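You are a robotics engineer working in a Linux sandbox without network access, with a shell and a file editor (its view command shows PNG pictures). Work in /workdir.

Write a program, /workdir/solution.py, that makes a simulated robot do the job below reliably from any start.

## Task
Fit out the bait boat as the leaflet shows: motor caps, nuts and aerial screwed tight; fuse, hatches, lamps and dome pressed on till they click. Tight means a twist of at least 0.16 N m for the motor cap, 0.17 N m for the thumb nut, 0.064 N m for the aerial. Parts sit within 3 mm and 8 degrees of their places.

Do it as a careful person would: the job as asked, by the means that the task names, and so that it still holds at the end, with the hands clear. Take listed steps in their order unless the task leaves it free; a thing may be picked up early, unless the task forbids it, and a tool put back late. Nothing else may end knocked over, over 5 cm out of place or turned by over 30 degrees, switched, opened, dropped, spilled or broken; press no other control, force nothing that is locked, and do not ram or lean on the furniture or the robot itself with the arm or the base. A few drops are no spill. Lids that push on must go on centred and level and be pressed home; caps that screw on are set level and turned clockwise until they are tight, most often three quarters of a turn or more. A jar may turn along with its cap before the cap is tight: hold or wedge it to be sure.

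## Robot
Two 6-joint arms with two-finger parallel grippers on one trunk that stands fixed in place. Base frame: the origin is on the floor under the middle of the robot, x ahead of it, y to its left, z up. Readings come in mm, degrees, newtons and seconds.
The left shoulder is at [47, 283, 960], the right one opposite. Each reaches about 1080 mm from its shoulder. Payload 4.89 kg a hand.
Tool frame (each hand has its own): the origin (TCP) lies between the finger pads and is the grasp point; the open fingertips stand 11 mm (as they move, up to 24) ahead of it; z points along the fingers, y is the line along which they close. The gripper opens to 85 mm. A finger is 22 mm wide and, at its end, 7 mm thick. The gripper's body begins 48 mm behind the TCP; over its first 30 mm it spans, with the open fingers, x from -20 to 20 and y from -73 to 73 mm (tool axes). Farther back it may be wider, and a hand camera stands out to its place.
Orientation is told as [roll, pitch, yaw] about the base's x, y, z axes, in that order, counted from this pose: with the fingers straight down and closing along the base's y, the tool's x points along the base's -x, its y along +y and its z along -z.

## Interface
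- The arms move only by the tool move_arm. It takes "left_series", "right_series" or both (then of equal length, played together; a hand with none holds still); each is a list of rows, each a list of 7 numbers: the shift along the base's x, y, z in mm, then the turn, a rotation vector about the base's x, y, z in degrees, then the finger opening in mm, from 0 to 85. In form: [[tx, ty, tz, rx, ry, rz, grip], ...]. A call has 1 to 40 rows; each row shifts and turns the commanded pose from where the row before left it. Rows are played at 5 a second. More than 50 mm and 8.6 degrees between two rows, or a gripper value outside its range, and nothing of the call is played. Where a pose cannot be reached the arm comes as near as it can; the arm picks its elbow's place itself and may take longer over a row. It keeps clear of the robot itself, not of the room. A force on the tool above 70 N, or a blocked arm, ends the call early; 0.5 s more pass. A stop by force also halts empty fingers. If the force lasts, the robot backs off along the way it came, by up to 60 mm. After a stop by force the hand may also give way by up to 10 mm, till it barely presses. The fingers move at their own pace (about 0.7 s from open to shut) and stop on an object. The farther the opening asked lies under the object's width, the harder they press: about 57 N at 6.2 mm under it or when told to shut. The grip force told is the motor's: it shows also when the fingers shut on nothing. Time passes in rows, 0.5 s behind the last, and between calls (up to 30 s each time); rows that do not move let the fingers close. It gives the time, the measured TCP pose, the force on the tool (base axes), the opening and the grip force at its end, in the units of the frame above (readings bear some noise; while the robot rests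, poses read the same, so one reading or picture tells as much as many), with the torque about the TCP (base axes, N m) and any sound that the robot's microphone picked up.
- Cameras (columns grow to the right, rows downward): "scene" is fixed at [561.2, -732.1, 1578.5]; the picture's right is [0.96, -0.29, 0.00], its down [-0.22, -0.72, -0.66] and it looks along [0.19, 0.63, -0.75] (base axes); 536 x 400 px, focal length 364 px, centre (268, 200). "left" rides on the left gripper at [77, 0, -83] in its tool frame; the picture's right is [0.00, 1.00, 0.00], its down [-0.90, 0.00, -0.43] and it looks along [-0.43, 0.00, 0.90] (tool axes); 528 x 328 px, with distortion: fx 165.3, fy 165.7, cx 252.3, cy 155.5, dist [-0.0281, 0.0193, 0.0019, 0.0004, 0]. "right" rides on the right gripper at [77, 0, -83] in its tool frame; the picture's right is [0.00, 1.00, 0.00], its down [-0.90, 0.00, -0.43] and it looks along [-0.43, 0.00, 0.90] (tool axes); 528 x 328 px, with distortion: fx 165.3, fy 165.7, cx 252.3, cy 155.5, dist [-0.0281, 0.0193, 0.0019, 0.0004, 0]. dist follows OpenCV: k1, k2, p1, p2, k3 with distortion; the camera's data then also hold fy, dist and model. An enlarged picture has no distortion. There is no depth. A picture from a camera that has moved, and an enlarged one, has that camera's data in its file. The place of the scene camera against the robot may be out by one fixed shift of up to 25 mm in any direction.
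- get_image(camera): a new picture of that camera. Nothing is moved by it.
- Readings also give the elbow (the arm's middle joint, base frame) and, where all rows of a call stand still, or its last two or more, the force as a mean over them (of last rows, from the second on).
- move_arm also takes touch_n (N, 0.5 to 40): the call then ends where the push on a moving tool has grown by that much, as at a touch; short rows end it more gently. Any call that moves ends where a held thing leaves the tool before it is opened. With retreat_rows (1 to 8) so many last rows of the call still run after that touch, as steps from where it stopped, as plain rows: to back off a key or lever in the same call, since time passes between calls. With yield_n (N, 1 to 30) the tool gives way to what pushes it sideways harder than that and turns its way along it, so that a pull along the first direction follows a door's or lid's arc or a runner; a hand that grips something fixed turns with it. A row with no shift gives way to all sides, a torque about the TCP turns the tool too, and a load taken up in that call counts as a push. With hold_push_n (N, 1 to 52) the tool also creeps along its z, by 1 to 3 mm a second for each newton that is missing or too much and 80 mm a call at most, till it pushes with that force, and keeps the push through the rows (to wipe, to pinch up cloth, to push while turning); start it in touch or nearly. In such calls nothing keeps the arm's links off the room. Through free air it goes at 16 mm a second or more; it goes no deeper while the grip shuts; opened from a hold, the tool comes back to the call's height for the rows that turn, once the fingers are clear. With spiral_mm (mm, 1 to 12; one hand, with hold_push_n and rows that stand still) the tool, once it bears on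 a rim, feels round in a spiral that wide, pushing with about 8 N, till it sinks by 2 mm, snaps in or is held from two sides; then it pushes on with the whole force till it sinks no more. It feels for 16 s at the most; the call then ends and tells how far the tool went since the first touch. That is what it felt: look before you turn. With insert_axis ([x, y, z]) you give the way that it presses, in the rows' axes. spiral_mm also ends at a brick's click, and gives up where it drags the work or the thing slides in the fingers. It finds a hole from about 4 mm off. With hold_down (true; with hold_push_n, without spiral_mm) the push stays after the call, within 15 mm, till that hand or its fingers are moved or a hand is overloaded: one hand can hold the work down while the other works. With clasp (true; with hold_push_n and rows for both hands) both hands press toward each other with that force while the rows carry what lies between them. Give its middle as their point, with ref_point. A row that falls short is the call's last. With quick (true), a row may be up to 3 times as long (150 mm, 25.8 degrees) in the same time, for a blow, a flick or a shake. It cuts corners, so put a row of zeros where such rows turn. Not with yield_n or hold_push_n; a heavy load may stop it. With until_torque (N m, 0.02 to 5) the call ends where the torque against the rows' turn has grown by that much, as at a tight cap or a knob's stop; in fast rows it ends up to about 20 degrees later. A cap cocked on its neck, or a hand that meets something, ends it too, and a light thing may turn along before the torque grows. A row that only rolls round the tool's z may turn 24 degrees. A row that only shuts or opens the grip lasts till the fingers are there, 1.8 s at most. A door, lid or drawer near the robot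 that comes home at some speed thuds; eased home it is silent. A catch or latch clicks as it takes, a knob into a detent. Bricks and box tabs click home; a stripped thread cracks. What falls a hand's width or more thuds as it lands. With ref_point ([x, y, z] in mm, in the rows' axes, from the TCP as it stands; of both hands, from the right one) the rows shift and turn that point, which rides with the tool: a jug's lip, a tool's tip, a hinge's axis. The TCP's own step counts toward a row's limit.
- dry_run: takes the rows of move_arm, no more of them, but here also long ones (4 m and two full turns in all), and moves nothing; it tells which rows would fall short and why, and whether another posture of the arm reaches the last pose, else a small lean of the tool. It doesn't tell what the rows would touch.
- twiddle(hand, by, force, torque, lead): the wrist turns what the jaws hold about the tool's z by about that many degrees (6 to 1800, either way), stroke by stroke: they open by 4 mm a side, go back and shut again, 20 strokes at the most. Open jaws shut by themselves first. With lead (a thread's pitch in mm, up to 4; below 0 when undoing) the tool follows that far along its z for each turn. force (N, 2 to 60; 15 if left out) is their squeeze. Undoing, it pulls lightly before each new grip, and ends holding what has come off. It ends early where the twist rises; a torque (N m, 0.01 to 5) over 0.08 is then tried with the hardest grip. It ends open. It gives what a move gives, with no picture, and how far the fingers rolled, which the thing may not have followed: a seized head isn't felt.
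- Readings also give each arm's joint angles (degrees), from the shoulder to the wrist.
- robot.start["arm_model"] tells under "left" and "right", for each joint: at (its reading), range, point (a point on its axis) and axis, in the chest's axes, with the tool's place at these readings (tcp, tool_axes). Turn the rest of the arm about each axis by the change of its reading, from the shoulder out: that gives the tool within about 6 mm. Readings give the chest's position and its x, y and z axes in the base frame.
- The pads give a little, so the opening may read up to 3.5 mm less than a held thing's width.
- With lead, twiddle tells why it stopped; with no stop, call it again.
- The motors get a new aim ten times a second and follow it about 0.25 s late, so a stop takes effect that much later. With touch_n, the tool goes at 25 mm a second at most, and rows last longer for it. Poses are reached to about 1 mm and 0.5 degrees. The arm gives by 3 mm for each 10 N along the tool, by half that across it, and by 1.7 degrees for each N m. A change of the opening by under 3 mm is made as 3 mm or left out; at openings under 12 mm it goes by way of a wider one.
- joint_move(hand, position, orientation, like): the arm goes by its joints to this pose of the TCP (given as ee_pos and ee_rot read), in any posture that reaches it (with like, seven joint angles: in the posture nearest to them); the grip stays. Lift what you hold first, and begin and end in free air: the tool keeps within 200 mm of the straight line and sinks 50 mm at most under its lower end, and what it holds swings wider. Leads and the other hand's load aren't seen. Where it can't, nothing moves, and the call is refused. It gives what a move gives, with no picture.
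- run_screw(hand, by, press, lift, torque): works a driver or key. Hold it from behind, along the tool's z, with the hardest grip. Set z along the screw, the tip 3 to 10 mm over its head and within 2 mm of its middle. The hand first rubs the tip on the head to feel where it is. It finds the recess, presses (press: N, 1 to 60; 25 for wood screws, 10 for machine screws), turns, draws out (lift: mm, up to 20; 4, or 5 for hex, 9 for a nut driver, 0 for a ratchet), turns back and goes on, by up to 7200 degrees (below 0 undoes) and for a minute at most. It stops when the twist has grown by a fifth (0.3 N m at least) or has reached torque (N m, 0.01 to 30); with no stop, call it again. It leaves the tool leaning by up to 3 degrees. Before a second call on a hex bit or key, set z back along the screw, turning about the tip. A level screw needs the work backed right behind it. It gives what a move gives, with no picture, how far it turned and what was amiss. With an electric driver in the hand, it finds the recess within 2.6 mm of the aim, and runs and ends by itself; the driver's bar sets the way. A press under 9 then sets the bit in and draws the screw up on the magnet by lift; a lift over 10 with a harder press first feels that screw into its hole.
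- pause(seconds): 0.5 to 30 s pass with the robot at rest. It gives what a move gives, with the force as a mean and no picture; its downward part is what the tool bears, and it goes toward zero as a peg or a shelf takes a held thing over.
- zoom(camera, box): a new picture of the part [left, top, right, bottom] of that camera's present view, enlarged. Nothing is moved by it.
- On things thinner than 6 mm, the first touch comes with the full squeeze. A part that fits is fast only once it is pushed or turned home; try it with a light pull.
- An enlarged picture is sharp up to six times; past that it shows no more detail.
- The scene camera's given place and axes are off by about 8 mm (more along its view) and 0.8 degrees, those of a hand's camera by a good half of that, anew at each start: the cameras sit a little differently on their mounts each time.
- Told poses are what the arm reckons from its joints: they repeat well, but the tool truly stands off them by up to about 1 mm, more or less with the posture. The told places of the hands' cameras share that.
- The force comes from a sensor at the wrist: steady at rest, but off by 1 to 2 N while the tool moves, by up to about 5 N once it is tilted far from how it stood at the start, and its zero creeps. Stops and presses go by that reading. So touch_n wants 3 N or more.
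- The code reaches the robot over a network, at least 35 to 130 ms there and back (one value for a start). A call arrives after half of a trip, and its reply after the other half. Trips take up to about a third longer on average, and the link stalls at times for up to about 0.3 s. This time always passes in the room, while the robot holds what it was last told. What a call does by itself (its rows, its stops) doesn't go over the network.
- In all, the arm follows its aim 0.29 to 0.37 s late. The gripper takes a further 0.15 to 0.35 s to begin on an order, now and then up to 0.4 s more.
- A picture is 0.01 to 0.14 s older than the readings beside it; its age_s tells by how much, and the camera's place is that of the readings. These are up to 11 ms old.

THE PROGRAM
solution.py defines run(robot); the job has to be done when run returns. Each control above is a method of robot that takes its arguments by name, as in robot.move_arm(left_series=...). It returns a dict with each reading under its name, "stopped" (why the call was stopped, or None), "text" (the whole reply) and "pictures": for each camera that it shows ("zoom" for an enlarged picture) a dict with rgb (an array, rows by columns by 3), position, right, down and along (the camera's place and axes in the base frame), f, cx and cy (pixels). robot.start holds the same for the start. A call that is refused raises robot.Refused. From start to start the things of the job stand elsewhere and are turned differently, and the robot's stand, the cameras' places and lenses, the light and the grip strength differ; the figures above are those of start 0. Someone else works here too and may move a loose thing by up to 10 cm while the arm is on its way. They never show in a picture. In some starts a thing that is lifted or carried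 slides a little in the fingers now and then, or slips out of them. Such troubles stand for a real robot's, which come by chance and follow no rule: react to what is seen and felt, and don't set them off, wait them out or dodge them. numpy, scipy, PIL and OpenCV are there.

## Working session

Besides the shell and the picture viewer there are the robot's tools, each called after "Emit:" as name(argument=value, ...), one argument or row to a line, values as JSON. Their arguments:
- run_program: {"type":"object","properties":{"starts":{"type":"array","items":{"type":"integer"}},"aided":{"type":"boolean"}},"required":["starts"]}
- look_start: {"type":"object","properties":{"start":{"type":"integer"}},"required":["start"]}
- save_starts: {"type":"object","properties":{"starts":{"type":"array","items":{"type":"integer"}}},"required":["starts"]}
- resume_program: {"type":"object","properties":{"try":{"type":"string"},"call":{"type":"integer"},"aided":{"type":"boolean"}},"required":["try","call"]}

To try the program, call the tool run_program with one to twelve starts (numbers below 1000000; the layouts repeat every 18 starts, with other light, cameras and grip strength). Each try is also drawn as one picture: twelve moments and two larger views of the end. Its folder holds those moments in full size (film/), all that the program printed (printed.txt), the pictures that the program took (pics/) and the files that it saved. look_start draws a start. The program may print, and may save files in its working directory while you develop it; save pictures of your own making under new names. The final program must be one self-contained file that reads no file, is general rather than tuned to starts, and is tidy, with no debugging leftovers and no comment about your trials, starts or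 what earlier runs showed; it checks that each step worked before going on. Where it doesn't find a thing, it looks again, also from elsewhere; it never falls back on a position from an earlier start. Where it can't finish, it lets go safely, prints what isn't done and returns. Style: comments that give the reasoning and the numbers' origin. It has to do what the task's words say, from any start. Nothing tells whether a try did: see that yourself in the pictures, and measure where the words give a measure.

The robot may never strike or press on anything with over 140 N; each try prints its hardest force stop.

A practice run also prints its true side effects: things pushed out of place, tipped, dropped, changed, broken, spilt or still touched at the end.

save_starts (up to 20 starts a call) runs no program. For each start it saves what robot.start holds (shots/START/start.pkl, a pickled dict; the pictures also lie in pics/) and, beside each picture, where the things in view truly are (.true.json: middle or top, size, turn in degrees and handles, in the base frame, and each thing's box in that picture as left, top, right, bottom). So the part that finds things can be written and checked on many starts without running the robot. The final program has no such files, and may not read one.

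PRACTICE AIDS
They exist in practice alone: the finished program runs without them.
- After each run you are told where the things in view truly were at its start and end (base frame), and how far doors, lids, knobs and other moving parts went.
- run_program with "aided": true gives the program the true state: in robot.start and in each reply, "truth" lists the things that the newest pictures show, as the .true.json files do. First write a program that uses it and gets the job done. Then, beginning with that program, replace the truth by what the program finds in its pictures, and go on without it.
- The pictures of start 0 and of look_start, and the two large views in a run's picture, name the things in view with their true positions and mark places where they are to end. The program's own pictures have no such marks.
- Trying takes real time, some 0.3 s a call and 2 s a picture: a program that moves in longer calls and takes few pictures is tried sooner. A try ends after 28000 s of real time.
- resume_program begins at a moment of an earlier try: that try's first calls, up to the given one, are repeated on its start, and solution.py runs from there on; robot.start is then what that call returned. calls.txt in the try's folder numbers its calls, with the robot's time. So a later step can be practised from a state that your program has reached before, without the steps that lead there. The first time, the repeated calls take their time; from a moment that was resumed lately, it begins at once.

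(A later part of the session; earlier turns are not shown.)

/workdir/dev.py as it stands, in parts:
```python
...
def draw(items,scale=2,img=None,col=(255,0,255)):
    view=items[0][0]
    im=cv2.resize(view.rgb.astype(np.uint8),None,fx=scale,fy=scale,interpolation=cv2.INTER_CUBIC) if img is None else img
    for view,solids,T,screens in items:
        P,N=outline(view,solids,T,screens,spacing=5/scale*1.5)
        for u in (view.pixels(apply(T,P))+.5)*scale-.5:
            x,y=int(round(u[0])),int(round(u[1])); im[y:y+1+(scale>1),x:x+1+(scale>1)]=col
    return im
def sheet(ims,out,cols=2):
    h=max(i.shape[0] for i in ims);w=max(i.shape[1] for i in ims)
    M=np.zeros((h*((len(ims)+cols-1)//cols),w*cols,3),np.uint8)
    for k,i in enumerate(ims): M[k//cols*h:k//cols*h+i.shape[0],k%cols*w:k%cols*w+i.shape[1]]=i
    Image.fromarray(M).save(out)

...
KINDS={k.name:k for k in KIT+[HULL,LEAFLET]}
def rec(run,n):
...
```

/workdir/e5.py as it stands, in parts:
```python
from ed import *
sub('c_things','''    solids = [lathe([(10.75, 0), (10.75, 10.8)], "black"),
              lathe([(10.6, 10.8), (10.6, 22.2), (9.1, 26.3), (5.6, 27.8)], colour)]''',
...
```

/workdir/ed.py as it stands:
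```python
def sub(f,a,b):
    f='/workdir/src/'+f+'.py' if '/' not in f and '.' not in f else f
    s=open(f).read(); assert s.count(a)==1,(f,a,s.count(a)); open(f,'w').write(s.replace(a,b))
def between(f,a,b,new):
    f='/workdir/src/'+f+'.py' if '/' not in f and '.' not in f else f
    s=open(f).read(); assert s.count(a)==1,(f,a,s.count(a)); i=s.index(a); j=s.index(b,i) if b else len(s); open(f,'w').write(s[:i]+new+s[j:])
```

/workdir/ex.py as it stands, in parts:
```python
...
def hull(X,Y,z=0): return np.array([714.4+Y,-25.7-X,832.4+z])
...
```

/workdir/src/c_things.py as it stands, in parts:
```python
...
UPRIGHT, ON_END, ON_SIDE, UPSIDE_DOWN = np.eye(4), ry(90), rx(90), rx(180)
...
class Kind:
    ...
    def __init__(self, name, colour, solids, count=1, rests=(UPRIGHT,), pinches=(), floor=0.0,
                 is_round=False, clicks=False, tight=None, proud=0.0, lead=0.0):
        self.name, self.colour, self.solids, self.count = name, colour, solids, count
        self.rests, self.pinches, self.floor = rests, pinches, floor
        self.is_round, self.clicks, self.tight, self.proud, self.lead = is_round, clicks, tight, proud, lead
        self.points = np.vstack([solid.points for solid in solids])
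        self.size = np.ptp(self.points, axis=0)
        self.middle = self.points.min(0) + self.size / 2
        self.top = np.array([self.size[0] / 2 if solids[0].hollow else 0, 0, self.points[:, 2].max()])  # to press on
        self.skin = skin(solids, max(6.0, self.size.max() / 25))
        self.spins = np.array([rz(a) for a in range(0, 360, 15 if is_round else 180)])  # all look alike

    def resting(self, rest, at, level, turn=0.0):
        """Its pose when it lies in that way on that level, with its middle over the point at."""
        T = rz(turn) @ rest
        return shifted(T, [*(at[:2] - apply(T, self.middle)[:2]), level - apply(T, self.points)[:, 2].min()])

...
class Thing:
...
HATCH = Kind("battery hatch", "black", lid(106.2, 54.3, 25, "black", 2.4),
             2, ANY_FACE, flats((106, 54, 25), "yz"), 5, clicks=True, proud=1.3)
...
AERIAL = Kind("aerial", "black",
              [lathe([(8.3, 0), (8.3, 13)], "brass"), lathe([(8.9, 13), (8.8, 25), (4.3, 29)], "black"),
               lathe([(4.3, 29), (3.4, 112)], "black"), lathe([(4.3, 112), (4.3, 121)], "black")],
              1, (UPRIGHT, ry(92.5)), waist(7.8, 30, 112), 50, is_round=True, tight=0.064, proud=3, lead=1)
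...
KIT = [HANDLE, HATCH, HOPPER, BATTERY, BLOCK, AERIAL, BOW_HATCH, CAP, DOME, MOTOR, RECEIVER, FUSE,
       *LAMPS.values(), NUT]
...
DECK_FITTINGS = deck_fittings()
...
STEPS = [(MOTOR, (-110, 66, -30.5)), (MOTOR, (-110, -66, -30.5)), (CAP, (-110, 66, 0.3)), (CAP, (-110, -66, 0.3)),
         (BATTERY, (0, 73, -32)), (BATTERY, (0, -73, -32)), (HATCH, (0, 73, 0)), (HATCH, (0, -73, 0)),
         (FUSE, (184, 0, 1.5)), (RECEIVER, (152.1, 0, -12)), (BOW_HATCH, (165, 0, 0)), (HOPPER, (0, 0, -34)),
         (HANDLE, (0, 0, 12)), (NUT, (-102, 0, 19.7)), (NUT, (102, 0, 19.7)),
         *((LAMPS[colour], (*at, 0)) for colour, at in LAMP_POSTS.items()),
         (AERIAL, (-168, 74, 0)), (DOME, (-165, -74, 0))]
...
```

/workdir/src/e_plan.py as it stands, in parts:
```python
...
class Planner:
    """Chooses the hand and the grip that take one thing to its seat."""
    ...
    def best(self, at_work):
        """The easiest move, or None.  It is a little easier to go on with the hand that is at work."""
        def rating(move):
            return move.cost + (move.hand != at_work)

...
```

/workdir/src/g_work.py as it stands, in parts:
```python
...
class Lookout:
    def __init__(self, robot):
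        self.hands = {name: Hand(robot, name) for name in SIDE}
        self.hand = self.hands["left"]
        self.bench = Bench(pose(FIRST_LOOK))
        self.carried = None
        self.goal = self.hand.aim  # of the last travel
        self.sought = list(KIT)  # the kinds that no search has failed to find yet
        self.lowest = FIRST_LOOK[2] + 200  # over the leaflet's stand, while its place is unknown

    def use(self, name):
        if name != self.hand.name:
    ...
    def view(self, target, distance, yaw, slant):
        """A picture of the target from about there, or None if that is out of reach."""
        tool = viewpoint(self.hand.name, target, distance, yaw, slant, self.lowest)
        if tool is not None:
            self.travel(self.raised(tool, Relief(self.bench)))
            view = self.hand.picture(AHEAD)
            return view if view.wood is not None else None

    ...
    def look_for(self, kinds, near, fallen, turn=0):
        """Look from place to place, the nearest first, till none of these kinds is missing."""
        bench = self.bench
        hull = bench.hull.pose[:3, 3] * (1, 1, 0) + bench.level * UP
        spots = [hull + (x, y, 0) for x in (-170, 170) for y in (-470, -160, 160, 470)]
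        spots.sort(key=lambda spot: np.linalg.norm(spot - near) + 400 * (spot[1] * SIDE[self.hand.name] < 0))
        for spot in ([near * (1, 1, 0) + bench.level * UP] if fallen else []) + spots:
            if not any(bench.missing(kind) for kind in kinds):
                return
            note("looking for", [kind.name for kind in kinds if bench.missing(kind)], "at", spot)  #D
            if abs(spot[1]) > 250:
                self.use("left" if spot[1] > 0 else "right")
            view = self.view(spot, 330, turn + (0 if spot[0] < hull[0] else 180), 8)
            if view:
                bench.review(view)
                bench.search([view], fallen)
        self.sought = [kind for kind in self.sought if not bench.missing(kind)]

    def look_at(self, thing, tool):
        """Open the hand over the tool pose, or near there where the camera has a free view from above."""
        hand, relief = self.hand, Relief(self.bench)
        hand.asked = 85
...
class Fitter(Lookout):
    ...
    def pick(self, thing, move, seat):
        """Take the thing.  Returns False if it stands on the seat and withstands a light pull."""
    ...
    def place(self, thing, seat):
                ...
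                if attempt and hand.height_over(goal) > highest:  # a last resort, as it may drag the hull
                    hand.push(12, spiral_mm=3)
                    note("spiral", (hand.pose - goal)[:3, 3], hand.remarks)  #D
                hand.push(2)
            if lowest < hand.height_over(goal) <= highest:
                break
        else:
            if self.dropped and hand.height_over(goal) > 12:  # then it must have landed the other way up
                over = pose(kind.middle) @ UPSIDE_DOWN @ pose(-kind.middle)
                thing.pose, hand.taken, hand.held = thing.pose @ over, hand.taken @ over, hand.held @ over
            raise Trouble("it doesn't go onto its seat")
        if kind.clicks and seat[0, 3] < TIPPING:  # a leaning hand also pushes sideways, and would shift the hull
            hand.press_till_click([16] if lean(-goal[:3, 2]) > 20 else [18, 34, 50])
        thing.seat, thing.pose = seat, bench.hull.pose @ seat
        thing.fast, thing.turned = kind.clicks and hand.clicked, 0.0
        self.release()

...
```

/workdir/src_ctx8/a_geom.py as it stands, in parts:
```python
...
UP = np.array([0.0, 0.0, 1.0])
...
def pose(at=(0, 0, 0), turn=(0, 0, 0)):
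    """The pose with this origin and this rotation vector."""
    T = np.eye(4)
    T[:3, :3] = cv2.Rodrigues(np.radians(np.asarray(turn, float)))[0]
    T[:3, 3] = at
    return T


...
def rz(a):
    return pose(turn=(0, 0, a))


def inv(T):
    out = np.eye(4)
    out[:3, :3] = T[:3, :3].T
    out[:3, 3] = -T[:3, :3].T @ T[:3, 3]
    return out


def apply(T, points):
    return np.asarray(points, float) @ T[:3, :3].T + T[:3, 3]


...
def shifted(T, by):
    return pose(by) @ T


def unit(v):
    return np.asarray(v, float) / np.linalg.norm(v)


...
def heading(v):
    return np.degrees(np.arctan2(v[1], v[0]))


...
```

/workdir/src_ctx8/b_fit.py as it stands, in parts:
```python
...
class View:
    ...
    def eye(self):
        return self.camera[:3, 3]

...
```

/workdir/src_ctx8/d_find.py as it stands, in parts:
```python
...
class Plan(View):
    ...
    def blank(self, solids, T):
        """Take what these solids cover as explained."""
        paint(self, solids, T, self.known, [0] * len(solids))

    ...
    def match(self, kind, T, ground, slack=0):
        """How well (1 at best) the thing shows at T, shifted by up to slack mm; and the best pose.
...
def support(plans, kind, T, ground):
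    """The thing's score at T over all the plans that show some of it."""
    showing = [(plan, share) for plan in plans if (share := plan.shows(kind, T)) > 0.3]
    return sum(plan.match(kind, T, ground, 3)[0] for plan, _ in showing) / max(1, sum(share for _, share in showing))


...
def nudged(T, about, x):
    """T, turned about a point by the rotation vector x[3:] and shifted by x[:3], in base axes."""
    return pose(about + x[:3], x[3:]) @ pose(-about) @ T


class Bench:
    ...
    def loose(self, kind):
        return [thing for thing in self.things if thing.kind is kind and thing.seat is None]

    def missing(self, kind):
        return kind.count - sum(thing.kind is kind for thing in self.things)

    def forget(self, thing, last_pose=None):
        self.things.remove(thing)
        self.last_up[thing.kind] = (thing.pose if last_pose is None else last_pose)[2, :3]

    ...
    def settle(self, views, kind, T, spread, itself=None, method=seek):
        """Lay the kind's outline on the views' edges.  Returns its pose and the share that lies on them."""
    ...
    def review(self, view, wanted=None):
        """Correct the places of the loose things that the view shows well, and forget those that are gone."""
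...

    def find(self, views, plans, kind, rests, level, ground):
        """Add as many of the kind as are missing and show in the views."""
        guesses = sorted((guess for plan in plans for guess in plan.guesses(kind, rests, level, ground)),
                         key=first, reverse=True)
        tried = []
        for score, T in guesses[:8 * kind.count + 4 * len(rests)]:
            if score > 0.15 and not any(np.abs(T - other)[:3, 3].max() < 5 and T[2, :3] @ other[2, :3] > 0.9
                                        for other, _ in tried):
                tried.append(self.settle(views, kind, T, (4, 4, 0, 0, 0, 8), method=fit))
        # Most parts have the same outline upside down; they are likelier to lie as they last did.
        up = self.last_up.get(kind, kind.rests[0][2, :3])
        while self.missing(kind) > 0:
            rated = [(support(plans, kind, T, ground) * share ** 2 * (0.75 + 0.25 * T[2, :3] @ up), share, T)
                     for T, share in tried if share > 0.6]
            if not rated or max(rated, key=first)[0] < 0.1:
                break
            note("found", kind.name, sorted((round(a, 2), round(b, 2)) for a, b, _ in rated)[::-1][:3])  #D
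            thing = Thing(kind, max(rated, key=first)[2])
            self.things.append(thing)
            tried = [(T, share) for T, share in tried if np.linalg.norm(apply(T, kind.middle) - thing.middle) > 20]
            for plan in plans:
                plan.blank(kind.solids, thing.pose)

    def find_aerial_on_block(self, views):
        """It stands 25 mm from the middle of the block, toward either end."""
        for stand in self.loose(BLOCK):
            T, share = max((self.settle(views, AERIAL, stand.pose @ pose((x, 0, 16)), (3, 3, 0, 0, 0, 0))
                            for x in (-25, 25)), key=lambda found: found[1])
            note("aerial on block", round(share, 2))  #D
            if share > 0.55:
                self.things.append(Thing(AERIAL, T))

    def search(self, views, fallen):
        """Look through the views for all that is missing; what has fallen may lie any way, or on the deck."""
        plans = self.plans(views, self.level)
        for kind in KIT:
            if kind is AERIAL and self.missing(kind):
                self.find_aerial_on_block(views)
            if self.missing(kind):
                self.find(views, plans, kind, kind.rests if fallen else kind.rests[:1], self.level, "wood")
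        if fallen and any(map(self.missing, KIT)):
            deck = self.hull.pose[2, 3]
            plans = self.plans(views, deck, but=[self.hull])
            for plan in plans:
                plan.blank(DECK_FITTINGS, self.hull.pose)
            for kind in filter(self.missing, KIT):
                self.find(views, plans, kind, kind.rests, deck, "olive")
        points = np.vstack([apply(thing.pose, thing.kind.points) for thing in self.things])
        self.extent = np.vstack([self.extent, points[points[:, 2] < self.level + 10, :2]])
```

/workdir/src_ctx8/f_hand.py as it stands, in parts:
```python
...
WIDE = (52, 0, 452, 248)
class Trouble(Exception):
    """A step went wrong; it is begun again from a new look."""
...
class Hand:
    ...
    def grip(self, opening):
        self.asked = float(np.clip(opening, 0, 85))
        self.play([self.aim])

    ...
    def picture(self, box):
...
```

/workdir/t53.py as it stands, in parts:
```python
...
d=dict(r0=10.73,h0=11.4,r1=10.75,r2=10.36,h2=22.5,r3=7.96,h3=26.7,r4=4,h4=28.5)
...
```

View /workdir/v/a.png

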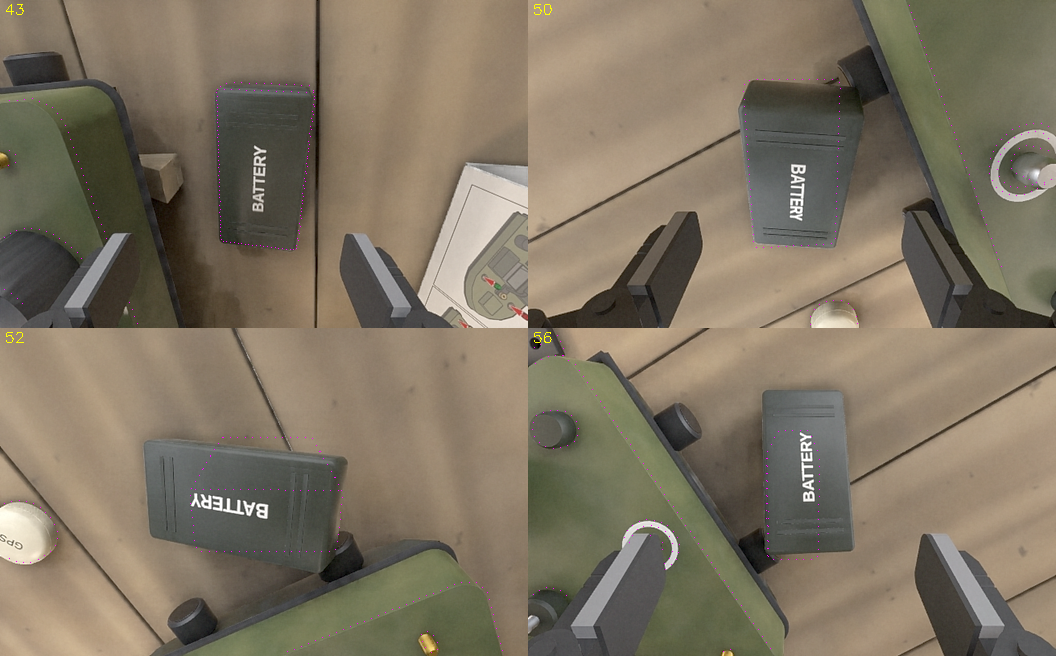

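```bash
cd /workdir && cat > t60.py <<'EOF'
import glob,re
import numpy as np
res=[]
for f in sorted(glob.glob('runs/01[7-9]_*/log.txt')):
    L=open(f).read().splitlines(); kind=None; cur=[]
    for l in L+['']:
        m=re.search(r'(MOVE|WAY OUT) ([a-z ]+?) (left|right)',l)
        if m: kind=m.group(2)
        m=re.match(r'\s*([\d.]+) load \[(.*)\] ([\d.]+)',l)
        if m: cur.append((float(m.group(3)),np.array(m.group(2).split(),float),m.group(1)))
        elif cur:
            res.append((f[5:-8],kind,cur)); cur=[]
print(len(res))
for f,k,c in res:
    if c[0][0]<0.82 or np.abs(c[0][1]).max()>2.5: print(f,k,c[0][2],[(a,b[[0,2,4]].tolist()) for a,b,_ in c])
EOF
python3 t60.py; grep -h " found " runs/01[79]*/log.txt | awk '$1>100' | cut -c1-200 | head -30; cat mock.py
```

```text
180
017_start33 motor cap 184.7 [(0.81, [-0.14, -0.36, -0.04]), (0.89, [0.79, -1.19, 0.83]), (0.89, [0.78, -1.18, 0.82])]
017_start33 battery hatch 493.8 [(0.73, [-0.4, -0.55, -0.11]), (0.74, [-0.38, -0.59, -0.1]), (0.73, [-0.38, -0.58, -0.09])]
017_start33 bow hatch 694.1 [(0.77, [0.64, -0.51, 0.8]), (0.85, [0.93, -0.61, 1.32]), (0.84, [0.96, -0.63, 1.32])]
017_start33 green lamp 1259.0 [(0.8, [-0.98, -0.35, -0.27]), (0.93, [-2.43, 1.1, -3.21])]
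017_start33 aerial 1385.9 [(0.76, [-0.54, -0.02, -0.31]), (0.86, [2.54, 0.74, -4.41])]
017_start33 aerial 1556.9 [(0.73, [-0.21, -0.04, 0.27]), (0.84, [-3.5, 3.31, 2.5])]
017_start35 hopper 676.4 [(0.77, [-0.56, -0.52, -0.23]), (0.76, [-0.21, 0.09, -3.58]), (0.8, [1.68, -1.98, 5.15])]
017_start44 motor cap 176.9 [(0.81, [0.11, -0.36, 0.25]), (0.89, [1.23, -1.31, 1.18]), (0.89, [1.28, -1.36, 1.23])]
017_start44 fuse 529.8 [(0.8, [1.04, 0.35, -0.21]), (0.82, [1.05, 0.39, -0.54]), (0.84, [0.88, 0.66, -0.97])]
017_start44 bow hatch 693.1 [(0.78, [0.73, -0.46, 0.77]), (0.78, [0.79, -0.51, 0.86]), (0.78, [0.79, -0.51, 0.86])]
017_start44 white lamp 1190.9 [(0.75, [-1.08, -0.41, 0.08]), (0.9, [-1.45, 0.64, 3.71])]
017_start44 red lamp 1324.5 [(0.75, [-0.71, -0.6, -0.28]), (0.9, [-2.65, 1.21, -2.43])]
017_start44 aerial 1399.2 [(0.67, [-0.49, -0.07, -0.34]), (0.77, [-3.1, 3.1, 1.38]), (0.82, [-5.42, 4.5, 3.95])]
017_start44 aerial 1408.7 [(0.68, [-0.44, -0.09, -0.21]), (0.79, [-2.87, 2.89, 1.4]), (0.8, [-4.95, 3.93, 3.76])]
017_start54 thumb nut 346.5 [(0.8, [-0.31, -0.01, -0.09]), (0.99, [-2.78, 2.76, -1.32])]
017_start54 green lamp 1215.6 [(0.79, [0.75, 0.34, -0.17]), (0.88, [1.72, -0.95, 2.34])]
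017_start54 red lamp 1271.6 [(0.77, [-0.19, 0.36, 0.24]), (0.98, [-1.28, 2.09, 2.99])]
017_start54 aerial 1327.0 [(0.8, [-0.64, 0.14, -0.55]), (0.87, [-2.32, 1.31, 0.8]), (0.87, [-4.38, 2.88, 3.55])]
017_start54 aerial 1336.4 [(0.81, [-0.6, 0.08, -0.5]), (0.88, [-2.16, 4.22, -0.6]), (0.88, [-3.37, 1.73, 2.28])]
018_start108 dome 202.9 [(0.79, [0.11, 0.05, 0.12]), (0.86, [0.17, 0.38, 3.12]), (0.86, [0.23, 0.28, 3.39])]
019_start144 bow hatch 691.7 [(0.74, [1.3, 0.2, 1.02]), (0.83, [2.02, -0.13, 1.56]), (0.76, [1.63, 1.14, -1.11])]
019_start144 hopper 762.3 [(0.74, [1.67, 0.42, -0.75]), (0.85, [3.02, -0.1, 0.57])]
019_start144 red lamp 1317.3 [(0.77, [1.72, 0.91, -0.18]), (0.93, [1.74, 0.88, -3.98])]
019_start144 aerial 1359.6 [(0.78, [-1.21, -0.3, -0.7]), (0.78, [-1.15, -1.28, -1.26]), (0.75, [0.24, -6.25, -1.64])]
019_start42 battery hatch 503.5 [(0.26, [-0.25, -0.7, -0.51]), (0.28, [0.73, -1.3, -2.72]), (0.45, [-19.59, -3.36, -8.38])]
019_start46 battery 374.9 [(1.0, [0.42, 3.15, -0.33])]
019_start47 battery hatch 513.3 [(0.64, [1.35, 1.59, 1.2]), (0.91, [0.36, 5.27, 1.4])]
019_start47 hopper 747.3 [(0.8, [-1.11, -2.55, 0.99]), (0.8, [-1.92, -3.11, -0.52]), (0.8, [-2.03, -3.17, -0.69])]
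 436.7 found battery [(np.float64(0.54), 1.0), (np.float64(0.17), 1.0), (np.float64(0.06), 0.65)]
1532.7 found aerial [(np.float64(0.14), 0.75)]
 163.1 found motor cap [(np.float64(0.59), 0.84), (np.float64(0.41), 1.0)]
1117.4 found white lamp [(np.float64(0.57), 0.97), (np.float64(0.23), 0.79)]
1191.5 found green lamp [(np.float64(0.38), 0.73)]
1242.6 found green lamp [(np.float64(0.35), 0.7)]
 159.3 found motor [(np.float64(0.38), 0.94)]
 516.6 found battery hatch [(np.float64(0.2), 0.74), (np.float64(0.17), 0.61), (np.float64(0.17), 0.61)]
 531.1 found battery hatch [(np.float64(0.3), 0.63), (np.float64(0.15), 0.63), (np.float64(0.13), 0.6)]
 541.0 found battery hatch [(np.float64(0.24), 0.78), (np.float64(0.16), 0.65)]
 562.3 found battery hatch [(np.float64(0.3), 0.74), (np.float64(0.16), 0.66), (np.float64(0.14), 0.65)]
 578.8 found battery hatch [(np.float64(0.26), 0.69), (np.float64(0.21), 0.62), (np.float64(0.21), 0.62)]
 639.5 found battery hatch [(np.float64(0.27), 0.69), (np.float64(0.22), 0.62)]
 661.1 found battery hatch [(np.float64(0.26), 0.73), (np.float64(0.16), 0.68)]
 694.8 found battery hatch [(np.float64(0.18), 0.61), (np.float64(0.15), 0.66)]
 717.0 found battery hatch [(np.float64(0.35), 0.78), (np.float64(0.2), 0.65)]
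 353.2 found battery [(np.float64(0.78), 1.0), (np.float64(0.27), 1.0)]
 270.5 found motor cap [(np.float64(0.62), 0.96), (np.float64(0.33), 1.0)]
"""Crude offline stand-in for the robot: only to shake out code errors.  python3 mock.py START [slip=N] [move=N]"""
import sys,os,pickle,runpy,time
import numpy as np
os.makedirs('/workdir/mockrun',exist_ok=True); os.chdir('/workdir/mockrun')
for f in os.listdir('.'): os.remove(f)
exec(open('/workdir/solution.py').read())
opts=dict(a.split('=') for a in sys.argv[2:])
K={k.name:k for k in KIT+[HULL,LEAFLET]}
found=pickle.load(open('/workdir/layouts.pkl','rb'))[int(sys.argv[1])]
WOOD=np.array([np.log(110.),.2,-.25])
def rgb_of(name,k):
    m=np.array(COLOURS[name or 'grey'][0][0])+WOOD; m[0]+=(-.18,.15,0)[k%3]*(name!='wood')
    g=m[0]-(m[1]+m[2])/3; return tuple(np.clip(np.exp([g+m[1],g,g+m[2]])-10,0,255))
class Mock:
    class Refused(Exception): pass
    def __init__(s):
        s.things=[Thing(K[n],T.copy()) for n,T in found]; s.hull=s.things[0].pose; s.level=s.hull[2,3]-92
        s.T={h:pose((550,200*d,1060))@FINGERS_DOWN for h,d in SIDE.items()}; s.w={h:85. for h in SIDE}; s.load={h:None for h in SIDE}; s.t=0; s.n=0; s.picks=0; s.looks=0
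        s.start=s.reply()
    def reply(s,stopped=None,text=''):
        r=dict(time=s.t,stopped=stopped,text=text,pictures={})
        for h in SIDE:
            r.update({h+'_ee_pos':s.T[h][:3,3].round(1).tolist(),h+'_ee_rot':Rotation.from_matrix((s.T[h]@inv(FINGERS_DOWN))[:3,:3]).as_euler('xyz',degrees=True).tolist(),h+'_grip_width':s.w[h],h+'_force':[0,0,0],h+'_torque':[0,0,0],h+'_grasp_force':0})
        return r
    def home(s,t):
        for k,at in STEPS:
            p=apply(s.hull,at)
            if k is t.kind and np.linalg.norm(p[:2]-t.pose[:2,3])<4 and t.pose[2,2]>.98: return p[2]
    def sunk(s,t,proud=1):
        z=s.home(t)
        return z+t.kind.proud*proud-t.pose[2,3] if z is not None else s.level-apply(t.pose,t.kind.points)[:,2].min()
    def between(s,h):
        for t in s.things[2:]:
            p=apply(inv(s.T[h])@t.pose,t.kind.skin); q=p[(abs(p[:,0])<11)&(p[:,2]<fingertip(s.w[h]/2))&(p[:,2]>-15)&(abs(p[:,1])<s.w[h]/2+1)]
            if len(q): return t,np.ptp(q[:,1])
    def move_arm(s,left_series=None,right_series=None,**o):
        h='left' if left_series else 'right'; rows=left_series or right_series; assert 0<len(rows)<=40; stopped=None; text=''; s.t+=.5
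        import json; json.dumps([rows,o])
        for r in rows:
            assert np.linalg.norm(r[:3])<=50 and np.linalg.norm(r[3:6])<=(24 if np.linalg.norm(r[:3])<1e-6 else 8.6) and 0<=r[6]<=85,r
            T=pose(turn=r[3:6])@s.T[h]; T[:3,3]=s.T[h][:3,3]+r[:3]; s.T[h]=T; s.t+=.2
            if not Posture(h,T[None]).spare[0]>0: print('OUT OF REACH',T[:3,3])
            if s.load[h] and r[6]>s.w[h]:
                t=s.load[h][0]; t.pose=shifted(t.pose,(min(s.sunk(t),0) if s.sunk(t,0)<0 else s.sunk(t,0))*UP); s.load[h]=None
            if not s.load[h]:
                b=s.between(h) if r[6]<s.w[h] else None
                if b and b[1]>r[6]: s.load[h]=(b[0],inv(T)@b[0].pose); s.w[h]=b[1]; s.picks+=1
                else: s.w[h]=r[6]
            if not s.load[h] and s.w[h]==0:
                tip=apply(T,(0,0,25)); under=[t for t in s.things[2:] if np.linalg.norm(t.middle[:2]-tip[:2])<8]
                top=max([apply(t.pose,t.kind.points)[:,2].max() for t in under]+[s.hull[2,3]])
                if 'touch_n' in o and tip[2]<top: s.T[h]=shifted(T,(top-tip[2])*UP); stopped='touch'; break
                if o.get('hold_push_n',0)>30 and under: t=under[-1]; t.pose=shifted(t.pose,s.sunk(t,0)*UP); text='heard: snap'
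            if s.load[h]:
                t,held=s.load[h]; t.pose=T@held
                if 'touch_n' in o and s.sunk(t)>0: s.T[h]=shifted(T,s.sunk(t)*UP); t.pose=s.T[h]@held; stopped='touch'; break
                if 'until_torque' in o:
                    t.pose=shifted(t.pose,-t.kind.lead*np.linalg.norm(r[3:6])/360*UP); s.load[h]=(t,inv(T)@t.pose)
                    if s.sunk(t,0)>0: stopped='torque'; break
                if o.get('hold_push_n',0)>20 and s.home(t): s.T[h]=shifted(T,s.sunk(t,0)*UP); t.pose=s.T[h]@held; text='heard: snap'
                if str(s.picks) in opts.get('slip','').split(',') and t.pose[2,3]>s.level+35:
                    s.load[h]=None; s.w[h]=0; t.pose=t.kind.resting(t.kind.rests[1],t.middle+(6,4,0),s.level,40); stopped='the held thing left the tool'; break
        return s.reply(stopped,text)
    def pause(s,seconds): return s.reply()
    def twiddle(s,hand,by,**o):
        b=s.between(hand); s.t+=8
        if not b: return s.reply('the grip shut on nothing')
        t=b[0]; d=s.sunk(t,0); t.pose=shifted(t.pose,max(d,-2)*UP); s.w[hand]=b[1]+8
        return s.reply('the twist at the wrist rose to the torque asked for' if d>-2 else None)
    def zoom(s,camera,box):
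        s.looks+=1
        if str(s.looks) in opts.get('move','').split(','):
            t=min([t for t in s.things[2:] if s.home(t) is None and t.middle[2]<s.level+50],key=lambda t:np.linalg.norm(t.middle-s.T[camera][:3,3])); t.pose=shifted(t.pose,(25,-20,0)); print('moved',t.kind.name)
        x0,y0,x1,y1=box; assert 0<=x0<x1<=528 and 0<=y0<y1<=328,box
        k=min(528/(x1-x0),328/(y1-y0)); C=s.T[camera]@CAMERA_IN_TOOL; c=(CENTRE-[x0,y0])*k
        img=np.zeros((656,1056,3),np.float32); img[:]=rgb_of('wood',0); v=View(img,C@pose((1,-2,3),(.3,.2,-.3)),165*k*2,(c-.5)*2+.5)
        items=[(apply(t.pose,so.points)[:,2].max(),so,t.pose,rgb_of(so.colour or {'leaflet':'white'}.get(t.kind.name),n)) for t in s.things for n,so in enumerate(t.kind.solids)]
        items+=[(2000,so,s.T[camera],(20+10*n,)*3) for n,so in enumerate(fingers_as_seen(round(s.w[camera],1))[::-1])]
        for _,so,T,col in sorted(items,key=first): paint(v,[so],T,img,[tuple(map(float,col))])
        img=cv2.GaussianBlur(cv2.resize(img,(528,328),interpolation=cv2.INTER_AREA),(0,0),.7)
        return dict(time=s.t,text='',pictures=dict(zoom=dict(rgb=img.astype(np.uint8),position=C[:3,3],right=C[:3,0],down=C[:3,1],along=C[:3,2],f=165*k,cx=c[0],cy=c[1])))
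t0=time.time(); m=Mock(); run(m); print('sim',round(m.t),'real',round(time.time()-t0),'pictures',m.looks)
```

```bash
cd /workdir && cat > e12.py <<'EOF'
from ed import *
sub('d_find','''    def find_aerial_on_block(self, views):''','''    def find_askew(self, views, kind, near):
        """The pose of a thing that may lie propped on another, from views of several sides, and its rating."""
        plans = self.plans(views, self.level)

        def placed(T, slack):
            """T, shifted to where the rays through its best matches meet but no lower than the bench; with its score."""
            middle = apply(T, kind.middle)
            weights, pulls = 0.01 * np.eye(3), np.zeros(3)
            for plan in plans:
                score, matched = plan.match(kind, T, "wood", slack)
                ray = unit(apply(matched, kind.middle) - plan.eye)
                across = max(score, 0) * (np.eye(3) - np.outer(ray, ray))
                weights, pulls = weights + across, pulls + across @ (plan.eye - middle)
            T = shifted(T, np.linalg.solve(weights, pulls))
            T = shifted(T, max(self.level - apply(T, kind.points)[:, 2].min(), 0) * UP)
            return sum(plan.match(kind, T, "wood", 2)[0] for plan in plans), T

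        chance = np.random.default_rng(0)
        guesses = [placed(kind.resting(pose(turn=turn), near, self.level), 15 + 0.3 * kind.size.max())
                   for turn in Rotation.random(400, chance).as_rotvec(degrees=True)]
        for scatter in (12, 6):
            guesses = [max((placed(nudged(T, apply(T, kind.middle), np.r_[0, 0, 0, turn]), 8)
                            for turn in chance.normal(0, scatter, (12, 3))), key=first)
                       for _, T in sorted(guesses, key=first)[-scatter:]]
        tried = [self.settle(views, kind, T, (2, 2, 3, 5, 5, 5)) for _, T in guesses]
        return max(((support(plans, kind, T, "wood") * share ** 2, share, T) for T, share in tried), key=first)

    def find_aerial_on_block(self, views):''')
EOF
cp -r src src_ctx9; python3 e12.py; cat > t61.py <<'EOF'
from dev import *
import time
run='019_start42'
V={n:rec(run,n) for n in range(46,68)}
for n,v in V.items(): print(n,v.d['hand'],v.eye.round(),end='; ')
print()
B=V[47].bench
print([t.kind.name for t in B.loose(HATCH)])
ims=[]
for tr in [(47,49,51),(48,50,52),(53,54,56),(47,50,58),(60,62,66),(49,52)]:
    vs=[V[n] for n in tr]; t0=time.time()
    r,s,T=B.find_askew(vs,HATCH,np.array([690.,270,750]))
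    print(tr,round(r,2),round(s,2),apply(T,HATCH.middle),T[2,:3],round(heading(T[:3,0])),round(time.time()-t0,1))
    v=vs[-1]; ims.append(draw([(v,HATCH.solids,inv(v.camera)@T,())],1))
sheet(ims,'v/a.png',3)
EOF
python3 t61.py
```

```text
46 left [571. 353. 916.]; 47 left [ 574.  306. 1066.]; 48 left [607. 331. 906.]; 49 left [ 738.  266. 1067.]; 50 left [736. 261. 929.]; 51 left [ 732.  269. 1068.]; 52 left [722. 330. 979.]; 53 left [ 740.  241. 1067.]; 54 left [639. 201. 984.]; 55 left [ 736.  250. 1067.]; 56 left [ 636.  298. 1011.]; 57 left [ 703.  316. 1003.]; 58 left [761. 224. 970.]; 59 left [ 741.  268. 1067.]; 60 left [716. 336. 979.]; 61 left [ 734.  243. 1066.]; 62 right [642. 178. 958.]; 63 left [ 752.  243. 1067.]; 64 left [720. 308. 978.]; 65 left [ 732.  221. 1067.]; 66 right [707. 311. 999.]; 67 left [644. 214. 983.]; 
[]
(47, 49, 51) 0.78 0.97 [679.77 280.07 777.97] [ 0.41 -0.07  0.91] -28 5.2
(48, 50, 52) 0.53 0.82 [678.95 279.74 778.44] [-0.43  0.12  0.9 ] 152 8.4
(53, 54, 56) 0.67 0.93 [679.73 279.77 778.66] [-0.44 -0.06 -0.9 ] 152 6.3
(47, 50, 58) 0.71 0.94 [678.89 280.34 777.39] [ 0.42  0.1  -0.9 ] -28 6.9
(60, 62, 66) 0.47 0.79 [678.96 278.99 777.49] [-0.42 -0.12 -0.9 ] 152 7.2
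(49, 52) 0.59 0.86 [678.82 279.58 778.28] [ 0.43  0.17 -0.89] -27 4.1
```

```bash
cd /workdir && cat > e13.py <<'EOF'
from ed import *
between('d_find','    def find(self, views, plans, kind, rests, level, ground):','    def find_aerial_on_block(self, views):','''    def has_moved(self, view, thing):
        """Whether the thing's colour shows clearly better a good way off its pose."""
        plan = self.plans([view], self.level, but=[thing])[0]
        here, there = (plan.match(thing.kind, thing.pose, "wood", slack)[0] for slack in (6, 70))
        note("still there?", round(here, 2), round(there, 2))  #D
        return there > here + 0.1

    def lying_level(self, views, kind, guesses):
        """The guesses that differ, laid on the views' edges: (pose, share)."""
        tried = []
        for _, T in guesses:
            if not any(np.abs(T - other)[:3, 3].max() < 5 and T[2, :3] @ other[2, :3] > 0.9 for other, _ in tried):
                tried.append(self.settle(views, kind, T, (4, 4, 0, 0, 0, 8), method=fit))
        return tried

    def lying_askew(self, views, plans, kind, near, ground):
        """The like for a thing that may be propped on another, which takes views from several sides."""
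        def placed(T, slack):
            """T with its score, shifted to where the rays through its best matches meet, but not into the bench."""
            middle, weights, pulls = apply(T, kind.middle), 0.01 * np.eye(3), np.zeros(3)
            for plan in plans:
                score, matched = plan.match(kind, T, ground, slack)
                ray = unit(apply(matched, kind.middle) - plan.eye)
                across = max(score, 0) * (np.eye(3) - np.outer(ray, ray))
                weights, pulls = weights + across, pulls + across @ (plan.eye - middle)
            T = shifted(T, np.linalg.solve(weights, pulls))
            T = shifted(T, max(self.level - apply(T, kind.points)[:, 2].min(), 0) * UP)
            return sum(plan.match(kind, T, ground, 2)[0] for plan in plans), T

        chance = np.random.default_rng(0)
        guesses = [placed(pose(near, turn) @ pose(-kind.middle), 15 + 0.3 * kind.size.max())
                   for turn in Rotation.random(400, chance).as_rotvec(degrees=True)]
        for count, scatter in ((12, 12), (4, 6)):
            guesses = [max((placed(nudged(T, apply(T, kind.middle), np.r_[0, 0, 0, turn]), 8)
                            for turn in chance.normal(0, scatter, (12, 3))), key=first)
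                       for _, T in sorted(guesses, key=first)[-count:]]
        tried = [self.settle(views, kind, T @ over, (2, 2, 3, 5, 5, 5))
                 for _, T in guesses for over in (UPRIGHT, kind.turned_over)]
        return [(T, 0.88 * share) for T, share in tried]  # a discount for their greater freedom

    def adopt(self, plans, kind, tried, ground, least):
        """Add the best of these poses while one of the kind is missing, down to that rating."""
        # Most parts have the same outline upside down; they are likelier to lie as they last did.
        up = self.last_up.get(kind, kind.rests[0][2, :3])
        while self.missing(kind) > 0:
            rated = [(support(plans, kind, T, ground) * share ** 2 * (0.75 + 0.25 * T[2, :3] @ up), share, T)
                     for T, share in tried if share > 0.6]
            if not rated or max(rated, key=first)[0] < least:
                break
            thing = Thing(kind, max(rated, key=first)[2])
            note("found", kind.name, thing.middle, thing.pose[2, :3], np.array(sorted((a, b) for a, b, _ in rated)[::-1][:3]).ravel())  #D
            self.things.append(thing)
            tried = [(T, share) for T, share in tried if np.linalg.norm(apply(T, kind.middle) - thing.middle) > 20]
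            for plan in plans:
                plan.blank(kind.solids, thing.pose)

''')
between('d_find','    def search(self, views, fallen):',None,'''    def surfaces(self, views, fallen):
        """The plans, level and colour of the bench; and of the deck, if something has fallen and is missing still."""
        yield self.plans(views, self.level), self.level, "wood"
        if fallen and any(map(self.missing, KIT)):
            plans = self.plans(views, self.hull.pose[2, 3], but=[self.hull])
            for plan in plans:
                plan.blank(DECK_FITTINGS, self.hull.pose)
            yield plans, self.hull.pose[2, 3], "olive"

    def search(self, views, fallen, closely=False):
        """Look through the views for all that is missing.  What has fallen may lie any way, so it must show very
        well; otherwise its likeliest places are returned, to be looked at closely from several sides."""
        doubts = []
        for plans, level, ground in self.surfaces(views, fallen):
            for kind in KIT:
                if kind is AERIAL and self.missing(kind):
                    self.find_aerial_on_block(views)
                rests = kind.rests if fallen else kind.rests[:1]
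                guesses = sorted((guess for plan in plans if self.missing(kind)
                                  for guess in plan.guesses(kind, rests, level, ground) if guess[0] > 0.15),
                                 key=first, reverse=True)[:8 * kind.count + 4 * len(rests)]
                tried = self.lying_level(views, kind, guesses)
                self.adopt(plans, kind, tried, ground, 0.45 if fallen else 0.1)
                if guesses and fallen and self.missing(kind):
                    near = apply(guesses[0][1], kind.middle)
                    doubts.append((guesses[0][0], near))
                    if closely:
                        self.adopt(plans, kind, tried + self.lying_askew(views, plans, kind, near, ground), ground, 0.1)
        points = np.vstack([apply(thing.pose, thing.kind.points) for thing in self.things])
        self.extent = np.vstack([self.extent, points[points[:, 2] < self.level + 10, :2]])
        return [near for _, near in sorted(doubts, key=first, reverse=True)]
''')
sub('c_things','''        self.spins = np.array([rz(a) for a in range(0, 360, 15 if is_round else 180)])  # all look alike
''','''        self.spins = np.array([rz(a) for a in range(0, 360, 15 if is_round else 180)])  # all look alike
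        self.turned_over = pose(self.middle) @ UPSIDE_DOWN @ pose(-self.middle)
''')
sub('g_work','''                over = pose(kind.middle) @ UPSIDE_DOWN @ pose(-kind.middle)
                thing.pose, hand.taken, hand.held = thing.pose @ over, hand.taken @ over, hand.held @ over
''','''                thing.pose, hand.taken, hand.held = (T @ kind.turned_over for T in (thing.pose, hand.taken, hand.held))
''')
sub('g_work','''            if view:
                bench.review(view)
                bench.search([view], fallen)
''','''            if view:
                bench.review(view)
                for doubt in bench.search([view], fallen):
                    if any(bench.missing(kind) for kind in kinds):
                        note("looking closely at", doubt)  #D
                        more = [self.view(doubt, 250, turn + yaw, 22) for yaw in (-120, 0, 120)]
                        bench.search([view, *filter(None, more)], fallen, closely=True)
''')
sub('g_work','''        hand = self.hand
        hand.grip(0)
        note("gripped",''','''        hand = self.hand
        # Moved meanwhile along itself, a long thing would still be between the pads, but by its end.
        is_long = np.ptp(apply(inv(move.bite.tool), thing.kind.points)[:, 0]) > 60
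        if is_long and len(self.bench.shunned) < 3 and self.bench.has_moved(hand.picture(WIDE), thing):
            self.bench.forget(thing)
            raise Trouble("it isn't where it was seen")
        hand.grip(0)
        note("gripped",''')
EOF
python3 e13.py; cat > t62.py <<'EOF'
from dev import *
import time,re
# has_moved on recorded approach views of long parts
def note(*a): pass
out=[]
for run in sorted(glob.glob('runs/01[79]_*')):
    L=open(run+'/log.txt').read().splitlines(); last=None; kind=None
    for l in L:
        m=re.search(r'\[v(\d+)\]',l)
        if m: last=int(m.group(1))
        m=re.search(r'MOVE ([a-z ]+?) (left|right)',l)
        if m: kind=KINDS[m.group(1)]
        m=re.match(r'\s*[\d.]+ seen \[(.*?)\]',l)
        if m and kind.size.max()>60 and kind is not AERIAL and not (run.endswith('42') and last>45):
            v=rec(run[5:],last); mid=np.array(m.group(1).split(),float)
            t=min(v.bench.loose(kind),key=lambda t:np.linalg.norm(t.middle-mid)); T0=shifted(t.pose,mid-t.middle)
            plan=v.bench.plans([v],v.bench.level,but=[t])[0]; r=[]
            for d in (0,-20,20,-35,35,-50,50):
                T=T0@pose((d,0,0)); a,b=(plan.match(kind,T,'wood',s)[0] for s in (6,70)); r.append(b-a)
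            print(run[5:],kind.name,last,np.array(r))
EOF
python3 t62.py
```

```text
017_start33 battery 33 [-0.    0.27  0.29  0.46  0.45  0.67  0.57]
017_start33 battery 34 [-0.    0.29  0.34  0.48  0.53  0.71  0.68]
017_start33 battery 41 [-0.    0.27  0.3   0.47  0.44  0.67  0.58]
017_start33 battery hatch 45 [-0.    0.24  0.24  0.38  0.39  0.51  0.59]
017_start33 battery hatch 48 [-0.    0.22  0.24  0.35  0.4   0.47  0.56]
017_start33 bow hatch 61 [0.   0.33 0.3  0.5  0.51 0.73 0.66]
017_start33 hopper 65 [0.   0.47 0.5  0.44 0.47 0.43 0.45]
017_start33 handle 69 [0.   0.17 0.15 0.26 0.29 0.31 0.38]
017_start35 battery 32 [-0.    0.27  0.33  0.46  0.55  0.69  0.71]
017_start35 battery 36 [0.   0.27 0.36 0.48 0.54 0.71 0.69]
017_start35 battery hatch 40 [0.   0.23 0.25 0.37 0.42 0.51 0.61]
017_start35 battery hatch 43 [-0.    0.21  0.2   0.38  0.34  0.56  0.47]
017_start35 bow hatch 59 [-0.    0.31  0.35  0.5   0.56  0.66  0.82]
017_start35 hopper 63 [0.   0.48 0.56 0.5  0.63 0.67 0.71]
017_start35 handle 67 [-0.    0.17  0.17  0.28  0.32  0.31  0.39]
017_start44 battery 33 [0.   0.23 0.31 0.41 0.48 0.62 0.62]
017_start44 battery 37 [-0.    0.3   0.33  0.47  0.53  0.7   0.68]
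017_start44 battery hatch 41 [-0.    0.26  0.22  0.43  0.38  0.62  0.51]
017_start44 battery hatch 44 [-0.    0.21  0.19  0.36  0.3   0.51  0.41]
017_start44 bow hatch 62 [0.   0.35 0.34 0.59 0.59 0.81 0.84]
017_start44 hopper 66 [0.   0.47 0.48 0.49 0.49 0.45 0.49]
017_start44 handle 70 [-0.    0.17  0.16  0.27  0.31  0.31  0.39]
017_start54 battery 33 [-0.    0.36  0.34  0.55  0.49  0.72  0.61]
017_start54 battery 37 [-0.    0.26  0.33  0.47  0.51  0.68  0.64]
017_start54 battery hatch 41 [0.   0.22 0.19 0.37 0.3  0.53 0.41]
017_start54 battery hatch 44 [-0.    0.21  0.25  0.38  0.4   0.46  0.58]
017_start54 bow hatch 57 [0.   0.34 0.27 0.54 0.43 0.78 0.55]
017_start54 hopper 61 [0.   0.39 0.45 0.46 0.42 0.53 0.14]
017_start54 handle 65 [0.   0.15 0.13 0.23 0.27 0.28 0.34]Traceback (most recent call last):
  File "/workdir/t62.py", line 14, in <module>
    if m and kind.size.max()>60 and kind is not AERIAL and not (run.endswith('42') and last>45):
             ^^^^^^^^^
AttributeError: 'NoneType' object has no attribute 'size'
```

```bash
cd /workdir && cat > t63.py <<'EOF'
from dev import *
import time
run='019_start42'
V={n:rec(run,n) for n in range(46,68)}
for tr in [(47,50,52,54),(49,48,56,58),(53,60,62,66)]:
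    B=rec(run,47).bench; B.last_up[HATCH]=UP; t0=time.time()
    d=B.search([V[tr[0]]],True); print(tr,'doubts',d,round(time.time()-t0,1))
    d=B.search([V[n] for n in tr],True,True); print(round(time.time()-t0,1))
    for t in B.loose(HATCH):
        P=Planner(B,t,pose(STEPS[7][1])); m=P.best('left')
        print(m and (round(m.cost,1),m.hand,m.to_seat,m.bite and (m.bite.width,m.bite.cost),m.pick[:3,2],m.pick[:3,1],m.target[2,:3],m.target[:3,3]),round(time.time()-t0,1))
import re
for run in sorted(glob.glob('runs/01[5-9]_*')):
    L=open(run+'/log.txt').read().splitlines(); last=None; looking=False
    for l in L:
        if 'looking for' in l and float(l.split()[0])>100: looking=l
        m=re.search(r'\[v(\d+)\]',l)
        if m and looking and not (run.endswith('42') and int(m.group(1))>45):
            v=rec(run[5:],int(m.group(1))); print(run,m.group(1),looking); t0=time.time()
            print('    doubts',v.bench.search([v],True),round(time.time()-t0,1)); looking=False
EOF
python3 t63.py 2>&1 | cut -c1-220
```

```text
(47, 50, 52, 54) doubts [array([687.96, 278.32, 753.22]), array([634.59, 263.57, 845.23])] 1.5
found battery hatch [679.4  279.76 778.77] [ 0.42 -0.09  0.9 ] [0.38 0.71 0.38 0.71 0.36 0.69]
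15.1
(np.float64(1.7), 'left', True, (54, 0.0), array([ 0.11, -0.17, -0.98]), array([ 0.51,  0.86, -0.09]), array([0., 0., 1.]), array([591.37,  25.09, 832.71])) 15.3
(49, 48, 56, 58) doubts [array([676.63, 280.34, 753.22])] 1.9
found battery hatch [679.72 279.28 778.36] [-0.41  0.1   0.91] [0.46 0.76 0.46 0.76 0.45 0.77]
17.4
(np.float64(1.7), 'left', True, (54, 0.0), array([ 0.09, -0.17, -0.98]), array([ 0.51,  0.86, -0.1 ]), array([-0., -0.,  1.]), array([591.37,  25.09, 832.71])) 17.5
(53, 60, 62, 66) doubts [array([676.56, 283.26, 753.22])] 1.9
found battery hatch [678.88 279.09 777.56] [-0.42  0.13  0.9 ] [0.37 0.7  0.37 0.7  0.36 0.69]
14.8
(np.float64(1.8), 'left', True, (54, 0.0), array([ 0.08, -0.2 , -0.98]), array([ 0.52,  0.85, -0.13]), array([-0., -0.,  1.]), array([591.37,  25.09, 832.71])) 14.9
Traceback (most recent call last):
  File "/workdir/t63.py", line 14, in <module>
    L=open(run+'/log.txt').read().splitlines(); last=None; looking=False
      ~~~~^^^^^^^^^^^^^^^^
FileNotFoundError: [Errno 2] No such file or directory: 'runs/015_start1/log.txt'
```

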